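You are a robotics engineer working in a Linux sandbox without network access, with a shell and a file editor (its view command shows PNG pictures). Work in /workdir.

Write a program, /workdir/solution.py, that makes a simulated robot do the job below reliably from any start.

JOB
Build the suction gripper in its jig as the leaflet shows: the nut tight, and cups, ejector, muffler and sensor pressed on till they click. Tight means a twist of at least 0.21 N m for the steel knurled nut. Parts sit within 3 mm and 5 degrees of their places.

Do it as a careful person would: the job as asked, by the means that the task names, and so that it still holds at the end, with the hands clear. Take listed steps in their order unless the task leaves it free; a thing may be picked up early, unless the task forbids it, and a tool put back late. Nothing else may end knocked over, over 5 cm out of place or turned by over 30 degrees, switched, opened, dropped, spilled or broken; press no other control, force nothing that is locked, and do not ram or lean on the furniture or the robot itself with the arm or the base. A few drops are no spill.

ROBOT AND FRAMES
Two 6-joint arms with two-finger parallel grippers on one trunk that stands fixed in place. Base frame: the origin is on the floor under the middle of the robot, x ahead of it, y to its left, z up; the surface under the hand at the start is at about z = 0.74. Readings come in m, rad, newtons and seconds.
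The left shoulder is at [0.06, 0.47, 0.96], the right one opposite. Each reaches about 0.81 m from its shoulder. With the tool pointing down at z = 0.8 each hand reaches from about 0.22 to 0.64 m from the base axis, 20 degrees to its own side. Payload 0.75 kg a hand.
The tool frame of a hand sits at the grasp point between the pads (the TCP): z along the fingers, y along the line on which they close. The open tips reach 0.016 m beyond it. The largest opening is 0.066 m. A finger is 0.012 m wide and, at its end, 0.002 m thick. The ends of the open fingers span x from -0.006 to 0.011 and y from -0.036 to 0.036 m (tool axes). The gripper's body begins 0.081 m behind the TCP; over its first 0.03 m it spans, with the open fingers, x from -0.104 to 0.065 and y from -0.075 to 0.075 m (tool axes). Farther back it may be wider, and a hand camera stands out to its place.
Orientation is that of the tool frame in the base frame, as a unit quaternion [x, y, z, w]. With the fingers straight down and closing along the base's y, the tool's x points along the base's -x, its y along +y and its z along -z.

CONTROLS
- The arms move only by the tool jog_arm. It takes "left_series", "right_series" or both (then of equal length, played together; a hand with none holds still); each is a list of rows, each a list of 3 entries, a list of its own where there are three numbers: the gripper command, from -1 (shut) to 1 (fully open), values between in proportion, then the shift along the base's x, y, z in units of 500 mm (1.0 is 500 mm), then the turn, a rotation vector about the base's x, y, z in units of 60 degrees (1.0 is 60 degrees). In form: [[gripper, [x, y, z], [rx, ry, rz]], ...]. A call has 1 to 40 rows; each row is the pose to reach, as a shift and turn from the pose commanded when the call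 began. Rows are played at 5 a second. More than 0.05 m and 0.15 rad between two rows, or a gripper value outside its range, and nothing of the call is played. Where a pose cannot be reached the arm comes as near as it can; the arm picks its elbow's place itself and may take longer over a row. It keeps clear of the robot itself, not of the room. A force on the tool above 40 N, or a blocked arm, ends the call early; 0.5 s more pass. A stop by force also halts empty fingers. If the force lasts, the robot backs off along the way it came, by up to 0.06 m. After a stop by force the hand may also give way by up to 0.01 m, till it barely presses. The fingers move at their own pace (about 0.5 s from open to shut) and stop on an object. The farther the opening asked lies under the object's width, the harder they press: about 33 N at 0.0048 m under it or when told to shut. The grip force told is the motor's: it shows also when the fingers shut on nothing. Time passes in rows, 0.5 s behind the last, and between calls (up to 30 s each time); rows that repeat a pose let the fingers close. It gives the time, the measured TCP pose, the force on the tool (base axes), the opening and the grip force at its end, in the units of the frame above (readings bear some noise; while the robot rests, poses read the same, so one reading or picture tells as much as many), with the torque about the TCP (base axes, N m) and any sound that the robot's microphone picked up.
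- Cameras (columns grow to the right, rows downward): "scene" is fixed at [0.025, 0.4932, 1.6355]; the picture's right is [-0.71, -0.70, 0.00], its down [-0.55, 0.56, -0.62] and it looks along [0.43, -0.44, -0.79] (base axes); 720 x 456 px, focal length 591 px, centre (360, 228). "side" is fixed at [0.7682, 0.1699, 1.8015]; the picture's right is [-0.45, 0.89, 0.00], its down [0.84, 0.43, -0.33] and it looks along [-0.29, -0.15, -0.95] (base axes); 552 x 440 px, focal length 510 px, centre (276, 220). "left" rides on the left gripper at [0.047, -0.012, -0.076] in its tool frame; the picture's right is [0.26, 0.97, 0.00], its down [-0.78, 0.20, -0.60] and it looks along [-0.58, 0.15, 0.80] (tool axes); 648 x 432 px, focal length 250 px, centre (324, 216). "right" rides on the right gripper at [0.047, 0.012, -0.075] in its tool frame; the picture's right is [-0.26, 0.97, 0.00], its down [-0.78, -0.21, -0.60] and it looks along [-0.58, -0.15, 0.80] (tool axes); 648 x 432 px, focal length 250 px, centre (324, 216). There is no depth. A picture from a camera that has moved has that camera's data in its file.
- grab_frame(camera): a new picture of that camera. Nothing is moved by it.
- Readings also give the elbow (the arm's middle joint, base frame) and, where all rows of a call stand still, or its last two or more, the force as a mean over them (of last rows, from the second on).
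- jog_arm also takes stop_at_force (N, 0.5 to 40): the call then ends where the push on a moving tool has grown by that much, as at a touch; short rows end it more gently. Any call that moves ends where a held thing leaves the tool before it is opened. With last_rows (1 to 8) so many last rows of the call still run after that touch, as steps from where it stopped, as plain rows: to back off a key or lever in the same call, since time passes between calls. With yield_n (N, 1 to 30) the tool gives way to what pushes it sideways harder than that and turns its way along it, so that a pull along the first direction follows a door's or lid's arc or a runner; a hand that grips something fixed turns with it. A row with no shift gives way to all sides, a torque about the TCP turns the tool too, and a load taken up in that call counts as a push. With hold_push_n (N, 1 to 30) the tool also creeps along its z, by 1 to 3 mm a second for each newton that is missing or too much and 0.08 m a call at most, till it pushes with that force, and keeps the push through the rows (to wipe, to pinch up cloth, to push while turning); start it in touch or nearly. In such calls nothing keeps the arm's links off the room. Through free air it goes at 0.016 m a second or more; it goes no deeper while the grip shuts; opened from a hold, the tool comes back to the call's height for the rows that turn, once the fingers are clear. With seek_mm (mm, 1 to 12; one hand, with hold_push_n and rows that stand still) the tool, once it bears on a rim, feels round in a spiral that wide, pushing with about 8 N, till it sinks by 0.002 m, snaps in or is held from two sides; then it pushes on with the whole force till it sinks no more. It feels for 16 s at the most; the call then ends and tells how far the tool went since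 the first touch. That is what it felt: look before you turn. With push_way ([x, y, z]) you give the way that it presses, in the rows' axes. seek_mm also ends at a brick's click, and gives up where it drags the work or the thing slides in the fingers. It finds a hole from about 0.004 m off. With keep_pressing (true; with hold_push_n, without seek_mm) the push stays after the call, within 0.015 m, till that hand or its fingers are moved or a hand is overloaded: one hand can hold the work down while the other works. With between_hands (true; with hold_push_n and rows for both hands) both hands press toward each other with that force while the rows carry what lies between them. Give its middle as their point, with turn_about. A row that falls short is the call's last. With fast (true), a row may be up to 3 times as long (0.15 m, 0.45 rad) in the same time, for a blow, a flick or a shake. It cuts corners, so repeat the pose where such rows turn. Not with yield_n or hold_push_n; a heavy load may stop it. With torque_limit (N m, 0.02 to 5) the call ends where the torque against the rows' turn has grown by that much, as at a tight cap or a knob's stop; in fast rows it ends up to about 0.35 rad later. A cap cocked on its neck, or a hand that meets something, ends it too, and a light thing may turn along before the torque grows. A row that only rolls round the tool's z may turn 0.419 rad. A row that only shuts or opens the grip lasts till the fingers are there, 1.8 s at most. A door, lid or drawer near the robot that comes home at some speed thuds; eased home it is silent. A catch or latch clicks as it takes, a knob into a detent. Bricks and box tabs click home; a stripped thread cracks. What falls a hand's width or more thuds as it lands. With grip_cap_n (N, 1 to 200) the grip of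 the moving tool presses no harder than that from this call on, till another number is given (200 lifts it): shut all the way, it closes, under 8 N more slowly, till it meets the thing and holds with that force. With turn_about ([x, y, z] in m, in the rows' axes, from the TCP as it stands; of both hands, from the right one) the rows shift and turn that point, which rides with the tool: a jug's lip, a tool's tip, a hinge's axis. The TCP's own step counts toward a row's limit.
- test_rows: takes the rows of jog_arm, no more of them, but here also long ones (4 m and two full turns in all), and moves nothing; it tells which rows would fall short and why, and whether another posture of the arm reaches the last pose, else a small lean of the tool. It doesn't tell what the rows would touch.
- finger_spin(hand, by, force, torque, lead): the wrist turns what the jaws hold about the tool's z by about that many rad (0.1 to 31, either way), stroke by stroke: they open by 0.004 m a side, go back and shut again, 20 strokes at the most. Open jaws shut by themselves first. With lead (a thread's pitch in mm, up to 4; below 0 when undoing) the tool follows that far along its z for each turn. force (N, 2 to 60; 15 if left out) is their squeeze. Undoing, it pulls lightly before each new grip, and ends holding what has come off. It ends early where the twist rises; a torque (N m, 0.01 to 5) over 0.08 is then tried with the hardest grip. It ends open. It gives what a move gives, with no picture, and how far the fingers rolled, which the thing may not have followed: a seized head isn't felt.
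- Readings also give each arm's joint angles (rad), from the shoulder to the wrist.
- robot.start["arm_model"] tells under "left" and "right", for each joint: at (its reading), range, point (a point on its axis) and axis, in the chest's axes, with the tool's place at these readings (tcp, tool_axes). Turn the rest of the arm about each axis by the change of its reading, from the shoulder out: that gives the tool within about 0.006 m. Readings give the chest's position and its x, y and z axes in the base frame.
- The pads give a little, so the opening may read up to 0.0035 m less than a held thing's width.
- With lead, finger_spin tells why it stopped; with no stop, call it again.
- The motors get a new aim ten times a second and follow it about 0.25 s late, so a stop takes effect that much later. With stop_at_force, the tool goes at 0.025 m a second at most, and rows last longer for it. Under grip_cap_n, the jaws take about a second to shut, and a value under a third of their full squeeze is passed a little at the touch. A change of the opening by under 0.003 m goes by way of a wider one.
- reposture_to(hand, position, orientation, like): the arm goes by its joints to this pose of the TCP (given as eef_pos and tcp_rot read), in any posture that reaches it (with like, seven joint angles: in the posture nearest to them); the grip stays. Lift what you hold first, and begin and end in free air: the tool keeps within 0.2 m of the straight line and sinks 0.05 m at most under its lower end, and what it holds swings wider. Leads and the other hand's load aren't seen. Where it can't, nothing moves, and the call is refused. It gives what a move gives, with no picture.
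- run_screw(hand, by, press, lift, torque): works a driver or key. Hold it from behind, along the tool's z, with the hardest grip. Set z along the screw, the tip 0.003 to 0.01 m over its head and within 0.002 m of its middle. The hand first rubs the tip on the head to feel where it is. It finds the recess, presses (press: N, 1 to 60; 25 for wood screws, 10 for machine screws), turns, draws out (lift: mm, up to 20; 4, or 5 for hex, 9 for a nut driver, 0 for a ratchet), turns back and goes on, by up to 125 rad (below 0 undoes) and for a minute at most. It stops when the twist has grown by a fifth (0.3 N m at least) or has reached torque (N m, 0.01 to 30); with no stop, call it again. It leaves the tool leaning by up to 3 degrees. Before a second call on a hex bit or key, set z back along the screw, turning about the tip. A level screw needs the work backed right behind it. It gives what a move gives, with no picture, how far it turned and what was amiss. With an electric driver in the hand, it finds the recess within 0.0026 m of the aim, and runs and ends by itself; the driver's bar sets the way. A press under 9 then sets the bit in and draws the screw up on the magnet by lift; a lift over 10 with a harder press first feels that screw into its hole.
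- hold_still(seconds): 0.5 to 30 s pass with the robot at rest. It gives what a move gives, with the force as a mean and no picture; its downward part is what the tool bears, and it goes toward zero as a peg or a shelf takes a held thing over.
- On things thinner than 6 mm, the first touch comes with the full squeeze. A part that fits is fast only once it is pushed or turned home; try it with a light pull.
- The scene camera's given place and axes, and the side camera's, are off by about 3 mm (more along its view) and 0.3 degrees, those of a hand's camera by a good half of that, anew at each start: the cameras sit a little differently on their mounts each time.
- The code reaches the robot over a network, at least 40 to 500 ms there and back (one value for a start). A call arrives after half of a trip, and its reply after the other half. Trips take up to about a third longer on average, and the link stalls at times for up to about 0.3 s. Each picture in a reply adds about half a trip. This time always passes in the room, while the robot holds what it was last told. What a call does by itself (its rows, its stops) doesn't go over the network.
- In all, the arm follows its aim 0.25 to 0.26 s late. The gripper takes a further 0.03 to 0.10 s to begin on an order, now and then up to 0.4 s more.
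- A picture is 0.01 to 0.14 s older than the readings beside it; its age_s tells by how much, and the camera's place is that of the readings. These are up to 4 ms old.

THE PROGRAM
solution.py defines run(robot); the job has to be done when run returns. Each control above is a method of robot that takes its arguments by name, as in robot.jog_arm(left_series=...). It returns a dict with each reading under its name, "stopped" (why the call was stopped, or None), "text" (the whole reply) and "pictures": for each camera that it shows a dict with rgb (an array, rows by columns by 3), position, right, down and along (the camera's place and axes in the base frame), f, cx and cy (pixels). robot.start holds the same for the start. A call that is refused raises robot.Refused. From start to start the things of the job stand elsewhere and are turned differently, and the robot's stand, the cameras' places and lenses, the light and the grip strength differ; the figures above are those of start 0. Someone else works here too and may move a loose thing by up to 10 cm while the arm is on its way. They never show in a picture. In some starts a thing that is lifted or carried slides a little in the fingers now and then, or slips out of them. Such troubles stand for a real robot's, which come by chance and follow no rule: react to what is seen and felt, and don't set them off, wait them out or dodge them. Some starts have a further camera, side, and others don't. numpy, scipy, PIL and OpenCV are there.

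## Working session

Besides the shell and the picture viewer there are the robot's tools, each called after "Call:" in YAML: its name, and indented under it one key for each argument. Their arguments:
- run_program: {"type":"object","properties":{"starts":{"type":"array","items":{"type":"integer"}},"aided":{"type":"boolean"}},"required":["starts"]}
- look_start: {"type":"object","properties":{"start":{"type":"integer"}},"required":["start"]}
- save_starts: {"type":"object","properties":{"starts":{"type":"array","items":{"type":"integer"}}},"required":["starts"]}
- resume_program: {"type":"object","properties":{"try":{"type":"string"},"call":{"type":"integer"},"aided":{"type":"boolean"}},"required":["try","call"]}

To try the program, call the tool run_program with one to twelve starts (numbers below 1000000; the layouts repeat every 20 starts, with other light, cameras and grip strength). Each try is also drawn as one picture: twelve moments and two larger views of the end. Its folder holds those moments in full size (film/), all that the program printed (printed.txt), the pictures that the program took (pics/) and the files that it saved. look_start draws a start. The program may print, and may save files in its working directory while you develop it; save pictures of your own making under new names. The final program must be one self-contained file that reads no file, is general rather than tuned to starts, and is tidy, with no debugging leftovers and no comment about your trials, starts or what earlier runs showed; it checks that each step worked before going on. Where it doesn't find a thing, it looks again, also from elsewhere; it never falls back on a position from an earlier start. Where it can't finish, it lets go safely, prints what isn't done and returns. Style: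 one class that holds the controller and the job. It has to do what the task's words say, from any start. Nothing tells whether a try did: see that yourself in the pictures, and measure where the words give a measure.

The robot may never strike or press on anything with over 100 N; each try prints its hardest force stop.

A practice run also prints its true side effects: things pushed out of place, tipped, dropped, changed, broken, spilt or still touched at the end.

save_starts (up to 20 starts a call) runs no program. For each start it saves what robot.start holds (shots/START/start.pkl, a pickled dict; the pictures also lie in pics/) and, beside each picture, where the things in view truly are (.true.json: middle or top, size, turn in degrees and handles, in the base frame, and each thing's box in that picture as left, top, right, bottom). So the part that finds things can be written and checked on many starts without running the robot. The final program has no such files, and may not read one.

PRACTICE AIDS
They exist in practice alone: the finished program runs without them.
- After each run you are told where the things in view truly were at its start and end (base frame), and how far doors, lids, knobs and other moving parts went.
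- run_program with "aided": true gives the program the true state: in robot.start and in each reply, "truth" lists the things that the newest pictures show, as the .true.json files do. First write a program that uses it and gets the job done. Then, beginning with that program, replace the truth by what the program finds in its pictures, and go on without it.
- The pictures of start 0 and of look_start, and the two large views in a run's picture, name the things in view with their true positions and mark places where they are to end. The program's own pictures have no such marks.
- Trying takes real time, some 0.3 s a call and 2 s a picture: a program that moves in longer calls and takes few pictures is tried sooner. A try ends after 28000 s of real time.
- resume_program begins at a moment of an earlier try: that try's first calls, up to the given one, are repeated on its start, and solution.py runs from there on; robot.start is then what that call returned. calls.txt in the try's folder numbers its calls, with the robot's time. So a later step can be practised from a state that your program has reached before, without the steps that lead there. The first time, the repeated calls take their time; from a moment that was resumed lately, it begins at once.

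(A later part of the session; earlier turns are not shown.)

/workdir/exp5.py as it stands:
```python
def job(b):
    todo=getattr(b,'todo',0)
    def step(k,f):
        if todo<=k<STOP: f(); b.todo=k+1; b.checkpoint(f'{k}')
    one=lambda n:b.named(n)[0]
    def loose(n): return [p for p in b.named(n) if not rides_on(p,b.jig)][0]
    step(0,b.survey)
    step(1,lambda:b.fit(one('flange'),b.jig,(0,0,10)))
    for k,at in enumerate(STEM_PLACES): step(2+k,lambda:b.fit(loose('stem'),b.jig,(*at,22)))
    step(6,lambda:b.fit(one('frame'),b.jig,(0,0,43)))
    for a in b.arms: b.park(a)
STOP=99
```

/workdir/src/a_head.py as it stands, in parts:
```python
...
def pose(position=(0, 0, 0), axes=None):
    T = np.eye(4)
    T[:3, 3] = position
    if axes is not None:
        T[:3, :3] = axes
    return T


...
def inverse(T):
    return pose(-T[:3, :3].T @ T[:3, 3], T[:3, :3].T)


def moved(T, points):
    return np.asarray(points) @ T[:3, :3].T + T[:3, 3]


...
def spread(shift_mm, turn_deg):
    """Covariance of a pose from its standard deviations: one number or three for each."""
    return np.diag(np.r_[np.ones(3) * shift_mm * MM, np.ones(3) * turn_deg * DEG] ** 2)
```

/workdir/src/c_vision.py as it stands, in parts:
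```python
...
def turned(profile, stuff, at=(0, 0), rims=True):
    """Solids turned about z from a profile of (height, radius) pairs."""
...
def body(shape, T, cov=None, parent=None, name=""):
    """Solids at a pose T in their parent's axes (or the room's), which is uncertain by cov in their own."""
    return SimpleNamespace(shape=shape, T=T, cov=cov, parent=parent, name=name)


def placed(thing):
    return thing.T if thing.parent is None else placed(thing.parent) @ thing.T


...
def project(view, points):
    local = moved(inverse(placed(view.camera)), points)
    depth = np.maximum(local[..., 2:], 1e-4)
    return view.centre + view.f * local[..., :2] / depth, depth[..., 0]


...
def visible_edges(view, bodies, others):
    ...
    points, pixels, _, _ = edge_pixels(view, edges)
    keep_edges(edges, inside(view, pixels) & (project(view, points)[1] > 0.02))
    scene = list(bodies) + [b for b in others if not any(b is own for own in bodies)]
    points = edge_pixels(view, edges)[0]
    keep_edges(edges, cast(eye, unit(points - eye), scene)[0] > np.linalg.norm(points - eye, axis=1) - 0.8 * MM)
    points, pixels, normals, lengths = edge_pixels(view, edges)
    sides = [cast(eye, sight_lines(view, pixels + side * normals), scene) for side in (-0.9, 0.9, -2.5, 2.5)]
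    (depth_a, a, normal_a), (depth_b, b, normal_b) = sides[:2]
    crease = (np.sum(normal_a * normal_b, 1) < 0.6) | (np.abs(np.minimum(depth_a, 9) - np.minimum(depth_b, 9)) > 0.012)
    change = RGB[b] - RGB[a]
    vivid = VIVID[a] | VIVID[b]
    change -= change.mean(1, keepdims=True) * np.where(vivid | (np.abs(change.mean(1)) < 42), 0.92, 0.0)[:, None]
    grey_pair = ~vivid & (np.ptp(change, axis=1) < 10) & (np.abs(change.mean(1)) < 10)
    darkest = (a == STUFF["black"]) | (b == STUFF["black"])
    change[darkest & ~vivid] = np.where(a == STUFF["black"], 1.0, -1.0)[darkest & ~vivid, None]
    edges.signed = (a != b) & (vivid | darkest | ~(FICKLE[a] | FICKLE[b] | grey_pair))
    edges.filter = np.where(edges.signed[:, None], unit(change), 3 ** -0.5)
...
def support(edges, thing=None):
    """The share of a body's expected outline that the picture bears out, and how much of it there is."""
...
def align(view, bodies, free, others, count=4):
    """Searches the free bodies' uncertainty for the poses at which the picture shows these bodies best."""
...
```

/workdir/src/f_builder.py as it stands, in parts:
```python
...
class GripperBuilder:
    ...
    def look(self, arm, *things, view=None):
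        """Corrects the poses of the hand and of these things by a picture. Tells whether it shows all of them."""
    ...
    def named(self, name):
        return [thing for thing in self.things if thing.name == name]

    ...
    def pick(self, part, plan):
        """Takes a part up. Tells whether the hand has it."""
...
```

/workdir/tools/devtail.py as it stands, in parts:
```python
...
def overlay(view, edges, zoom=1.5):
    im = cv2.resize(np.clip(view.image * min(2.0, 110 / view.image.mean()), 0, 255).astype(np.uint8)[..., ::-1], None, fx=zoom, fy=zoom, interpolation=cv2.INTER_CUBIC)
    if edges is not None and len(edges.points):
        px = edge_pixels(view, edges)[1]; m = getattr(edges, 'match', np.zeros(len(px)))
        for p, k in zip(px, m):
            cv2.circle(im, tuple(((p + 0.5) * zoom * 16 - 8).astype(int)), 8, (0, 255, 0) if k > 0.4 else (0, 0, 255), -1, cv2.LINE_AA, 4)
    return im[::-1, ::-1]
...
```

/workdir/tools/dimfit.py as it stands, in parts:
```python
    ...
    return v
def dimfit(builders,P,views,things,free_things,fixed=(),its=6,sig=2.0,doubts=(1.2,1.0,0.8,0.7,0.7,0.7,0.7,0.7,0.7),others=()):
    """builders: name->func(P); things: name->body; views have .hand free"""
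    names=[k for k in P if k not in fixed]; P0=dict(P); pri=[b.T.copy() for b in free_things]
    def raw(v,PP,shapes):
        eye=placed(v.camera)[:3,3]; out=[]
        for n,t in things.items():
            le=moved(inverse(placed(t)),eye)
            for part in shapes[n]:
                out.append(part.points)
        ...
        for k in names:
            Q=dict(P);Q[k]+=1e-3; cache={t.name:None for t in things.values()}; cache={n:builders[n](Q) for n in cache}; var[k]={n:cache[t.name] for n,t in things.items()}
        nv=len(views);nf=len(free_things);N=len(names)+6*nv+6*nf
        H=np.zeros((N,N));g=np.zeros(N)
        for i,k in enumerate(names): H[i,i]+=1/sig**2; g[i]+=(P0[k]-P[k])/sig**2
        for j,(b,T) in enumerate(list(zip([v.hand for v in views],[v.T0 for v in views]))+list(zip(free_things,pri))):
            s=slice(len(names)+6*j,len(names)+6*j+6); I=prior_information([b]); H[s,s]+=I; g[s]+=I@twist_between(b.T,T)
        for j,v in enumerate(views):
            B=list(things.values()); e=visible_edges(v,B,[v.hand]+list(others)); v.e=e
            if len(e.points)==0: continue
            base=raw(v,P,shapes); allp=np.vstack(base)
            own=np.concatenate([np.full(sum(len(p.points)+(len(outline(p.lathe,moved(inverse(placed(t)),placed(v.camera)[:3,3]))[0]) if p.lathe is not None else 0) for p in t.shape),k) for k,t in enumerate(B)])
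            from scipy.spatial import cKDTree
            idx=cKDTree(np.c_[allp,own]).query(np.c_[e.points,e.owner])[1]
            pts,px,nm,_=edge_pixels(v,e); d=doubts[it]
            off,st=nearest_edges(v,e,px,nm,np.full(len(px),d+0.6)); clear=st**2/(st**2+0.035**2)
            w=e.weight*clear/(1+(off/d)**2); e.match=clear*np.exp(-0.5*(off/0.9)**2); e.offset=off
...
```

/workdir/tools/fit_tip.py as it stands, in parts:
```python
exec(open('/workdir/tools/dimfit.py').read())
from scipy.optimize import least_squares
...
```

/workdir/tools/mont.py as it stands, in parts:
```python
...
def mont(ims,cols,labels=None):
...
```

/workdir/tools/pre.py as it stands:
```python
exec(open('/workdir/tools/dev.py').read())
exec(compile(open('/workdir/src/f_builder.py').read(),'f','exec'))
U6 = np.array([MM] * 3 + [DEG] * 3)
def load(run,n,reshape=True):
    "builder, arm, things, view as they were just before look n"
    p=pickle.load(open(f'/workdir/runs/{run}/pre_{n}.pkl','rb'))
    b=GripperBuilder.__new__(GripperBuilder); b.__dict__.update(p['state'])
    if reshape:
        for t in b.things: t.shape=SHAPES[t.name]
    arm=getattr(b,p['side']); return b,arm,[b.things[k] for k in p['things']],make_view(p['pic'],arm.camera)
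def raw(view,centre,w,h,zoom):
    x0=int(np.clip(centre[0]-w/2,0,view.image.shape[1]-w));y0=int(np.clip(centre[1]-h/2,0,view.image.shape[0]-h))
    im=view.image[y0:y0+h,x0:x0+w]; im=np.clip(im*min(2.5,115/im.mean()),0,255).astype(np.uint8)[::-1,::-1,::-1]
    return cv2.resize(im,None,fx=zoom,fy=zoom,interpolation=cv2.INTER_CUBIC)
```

View /workdir/v/a.png

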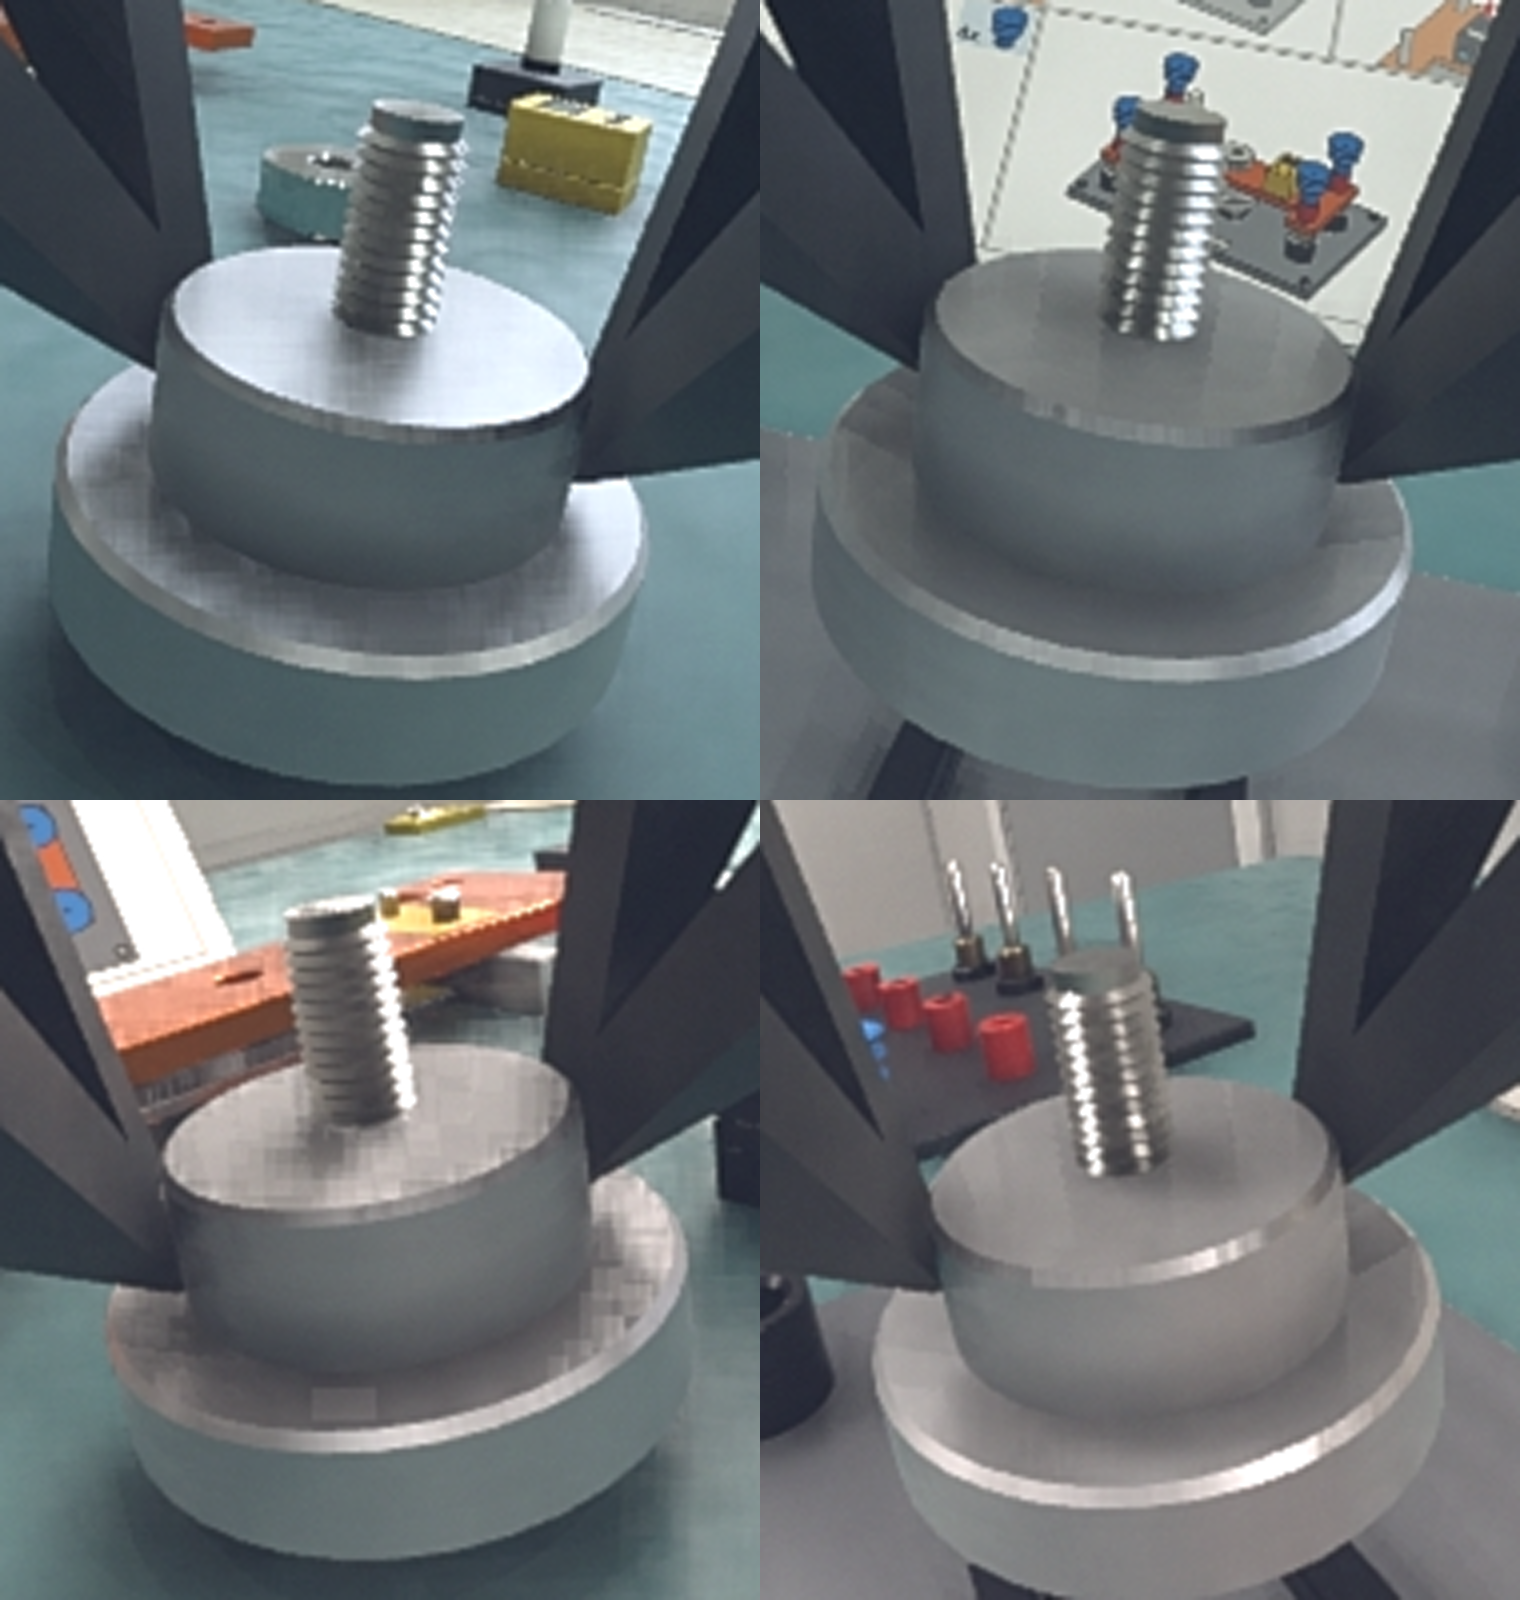

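```bash
cd /workdir && sed -i 's/np.sum(normal_a \* normal_b, 1) < 0.6/np.sum(normal_a * normal_b, 1) < 0.8/' src/c_vision.py && cat > tools/dims.py <<'EOF'
exec(open('/workdir/tools/pre.py').read())
_src=open('/workdir/tools/dimfit.py').read(); exec(_src[_src.index('def dimfit'):])
def part_views(items,name,pick=None):
    "views in which the part stands at the origin; the hand is free"
    out=[]
    for run,n in items:
        b,arm,th,view=load(run,n); part=[t for t in th if t.name==name] or ([pick(b)] if pick else b.named(name)); part=part[0]
        if part in th: 
            b.look(arm,*th,view=view)
        else: b.look(arm,*th,view=view)
        I=inverse(placed(part)); O=pose((0,0,1.0))
        hand=body(arm.hand.shape,O@I@arm.hand.T,spread(4,3)); view.camera=body([],arm.camera.T,parent=hand); view.hand=hand; view.T0=hand.T.copy(); view.tag=f'{run[4:]} {n}'
        view.others=[body(t.shape,O@I@placed(t),name=t.name) for t in b.things if t is not part]
        out.append(view)
    return out
def realign(views,thing,cov=None):
    for v in views:
        T0=thing.T; thing.cov=spread(3,3) if cov is None else cov
        align(v,[thing],[thing],[v.hand]+v.others,count=8)
        v.hand.T=T0@inverse(thing.T)@v.hand.T; v.T0=v.hand.T.copy(); thing.T=T0
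def sheet(views,thing,z=0.025,w=150,h=170,zoom=2.5,cols=4):
    ims=[overlay(v,v.e,zoom,(project(v,moved(thing.T,[0,0,z]))[0],w,h)) for v in views]
    cv2.imwrite('/workdir/v/a.png',mont(ims,cols,[v.tag+' %.2f'%support(v.e)[0] for v in views]))
EOF
sed -i 's/\[v.hand\]+list(others))/[v.hand]+list(others)+getattr(v,"others",[]))/' tools/dimfit.py
cat > /tmp/f2.py <<'EOF'
exec(open('/workdir/tools/dims.py').read())
items=[('021_start3',n) for n in (42,45,51,62,69)]+[('021_start12',n) for n in (43,48,59,66)]+[('016_start12',n) for n in (43,49,70)]
import os
items=[i for i in items if os.path.exists(f'runs/{i[0]}/pre_{i[1]}.pkl')]
V=part_views(items,'flange')
def fl(P): return turned([(P['z0'],28),(P['z1']-P['c1'],28),(P['z1'],28-P['c1']),(P['z1'],P['r']),(P['z2']-P['c2'],P['r']),(P['z2'],P['r']-P['c2'])],'alloy')+turned([(P['z2'],P['rs']),(P['z3'],P['rs']),(P['z3'],P['rt']),(54,P['rt'])],'steel')
P=dict(z0=6,z1=18,c1=1.1,r=20,z2=32,c2=1,rs=4.7,z3=52,rt=3.9)
t=body(fl(P),pose((0,0,1.0)),name='flange')
for k in range(2):
    realign(V,t); P=dimfit({'flange':fl},P,V,{'f':t},[],its=8)
sheet(V,t)
EOF
python3 /tmp/f2.py
```

```text
z0=7.25(0.10) z1=18.05(0.09) c1=1.02(0.03) r=19.99(0.03) z2=32.13(0.08) c2=1.02(0.04) rs=4.67(0.03) z3=51.98(0.12) rt=3.77(0.09)
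z0=7.28(0.10) z1=18.06(0.09) c1=1.03(0.03) r=20.00(0.03) z2=32.12(0.08) c2=1.02(0.03) rs=4.68(0.03) z3=51.99(0.12) rt=3.81(0.08)
```

View /workdir/v/a.png

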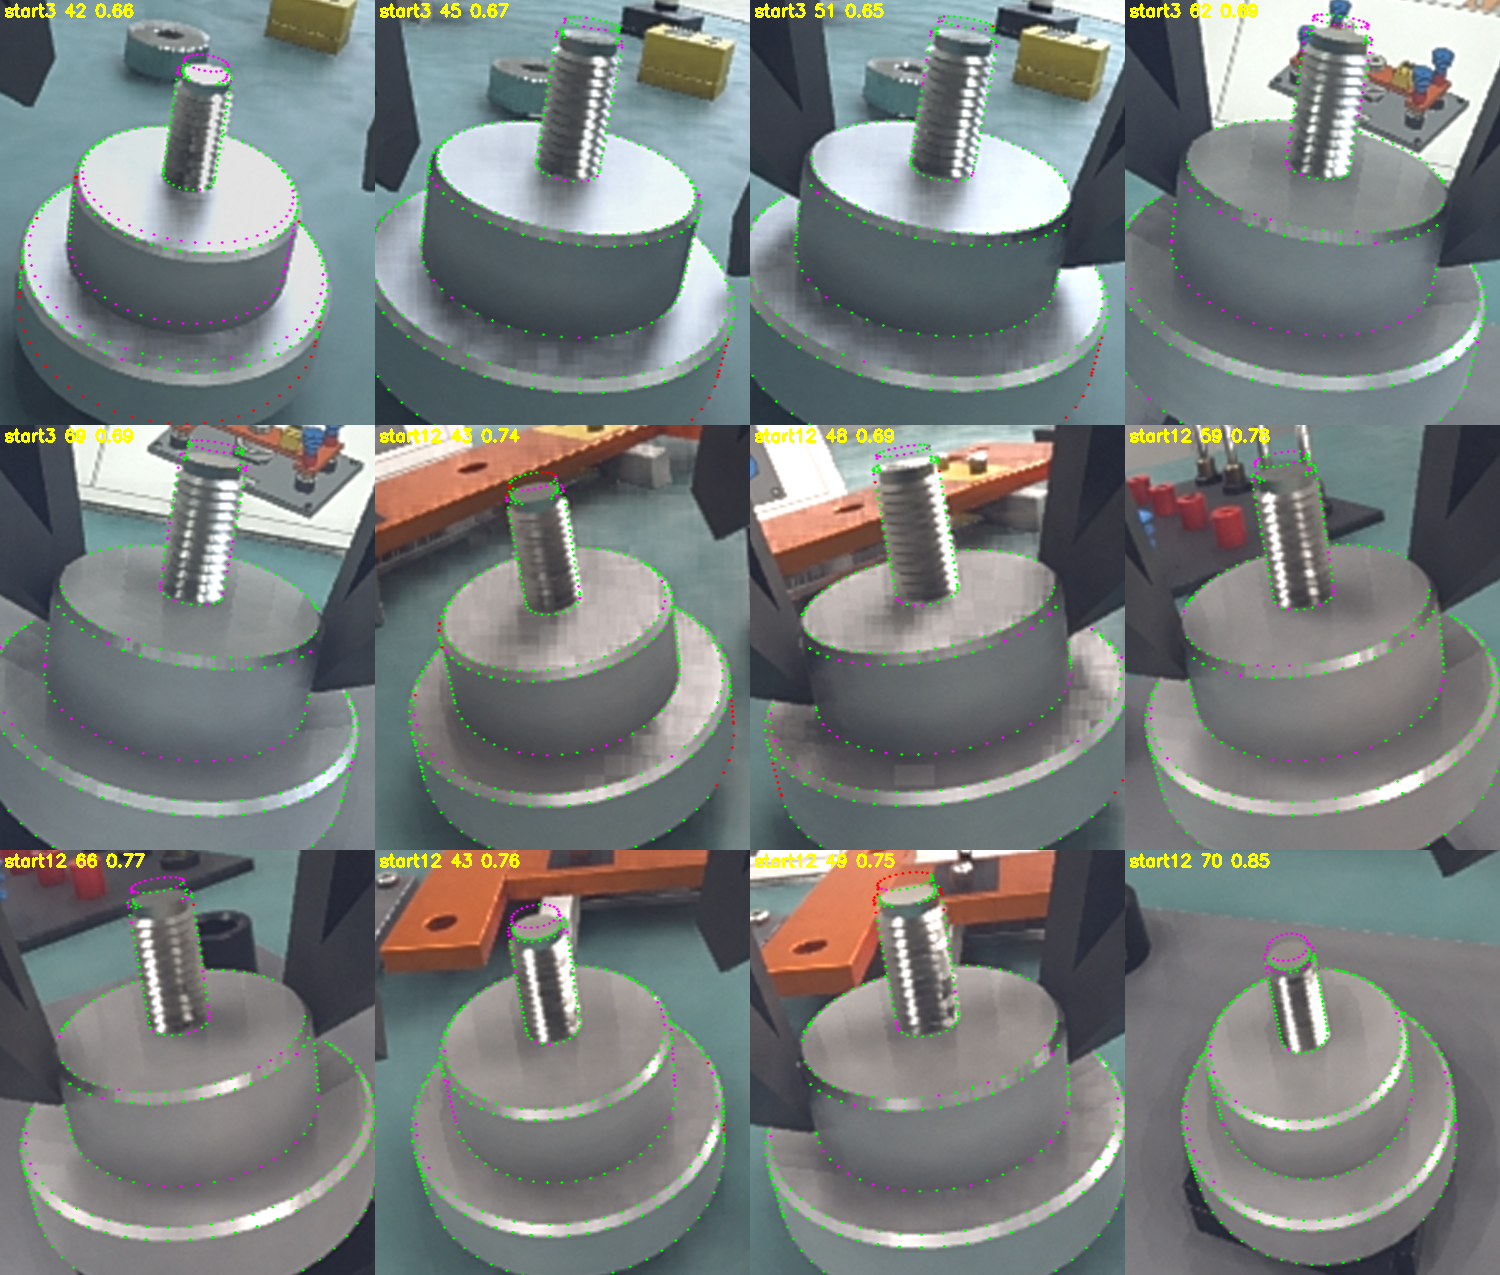

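```bash
cd /workdir; ls; wc -l src/*.py tools/*.py exp5.py
```

```text
exp1.py
exp2.py
exp3.py
exp4.py
exp5.py
exp6.py
pics
runs
shots
solution.py
src
start0
tools
v
    88 src/a_head.py
   125 src/b_arm.py
   340 src/c_vision.py
   140 src/d_shapes.py
   146 src/e_search.py
   647 src/f_builder.py
    50 tools/base.py
     6 tools/build.py
    19 tools/dev.py
    95 tools/devtail.py
    60 tools/dimfit.py
    23 tools/dims.py
    55 tools/fing.py
    68 tools/fit_all.py
    21 tools/fit_jig.py
    22 tools/fit_lag.py
    56 tools/fit_tip.py
    14 tools/geo.py
    20 tools/kin.py
    10 tools/mont.py
    16 tools/plot.py
    14 tools/pre.py
    13 tools/show.py
    13 tools/truthw.py
    12 exp5.py
  2073 total
```

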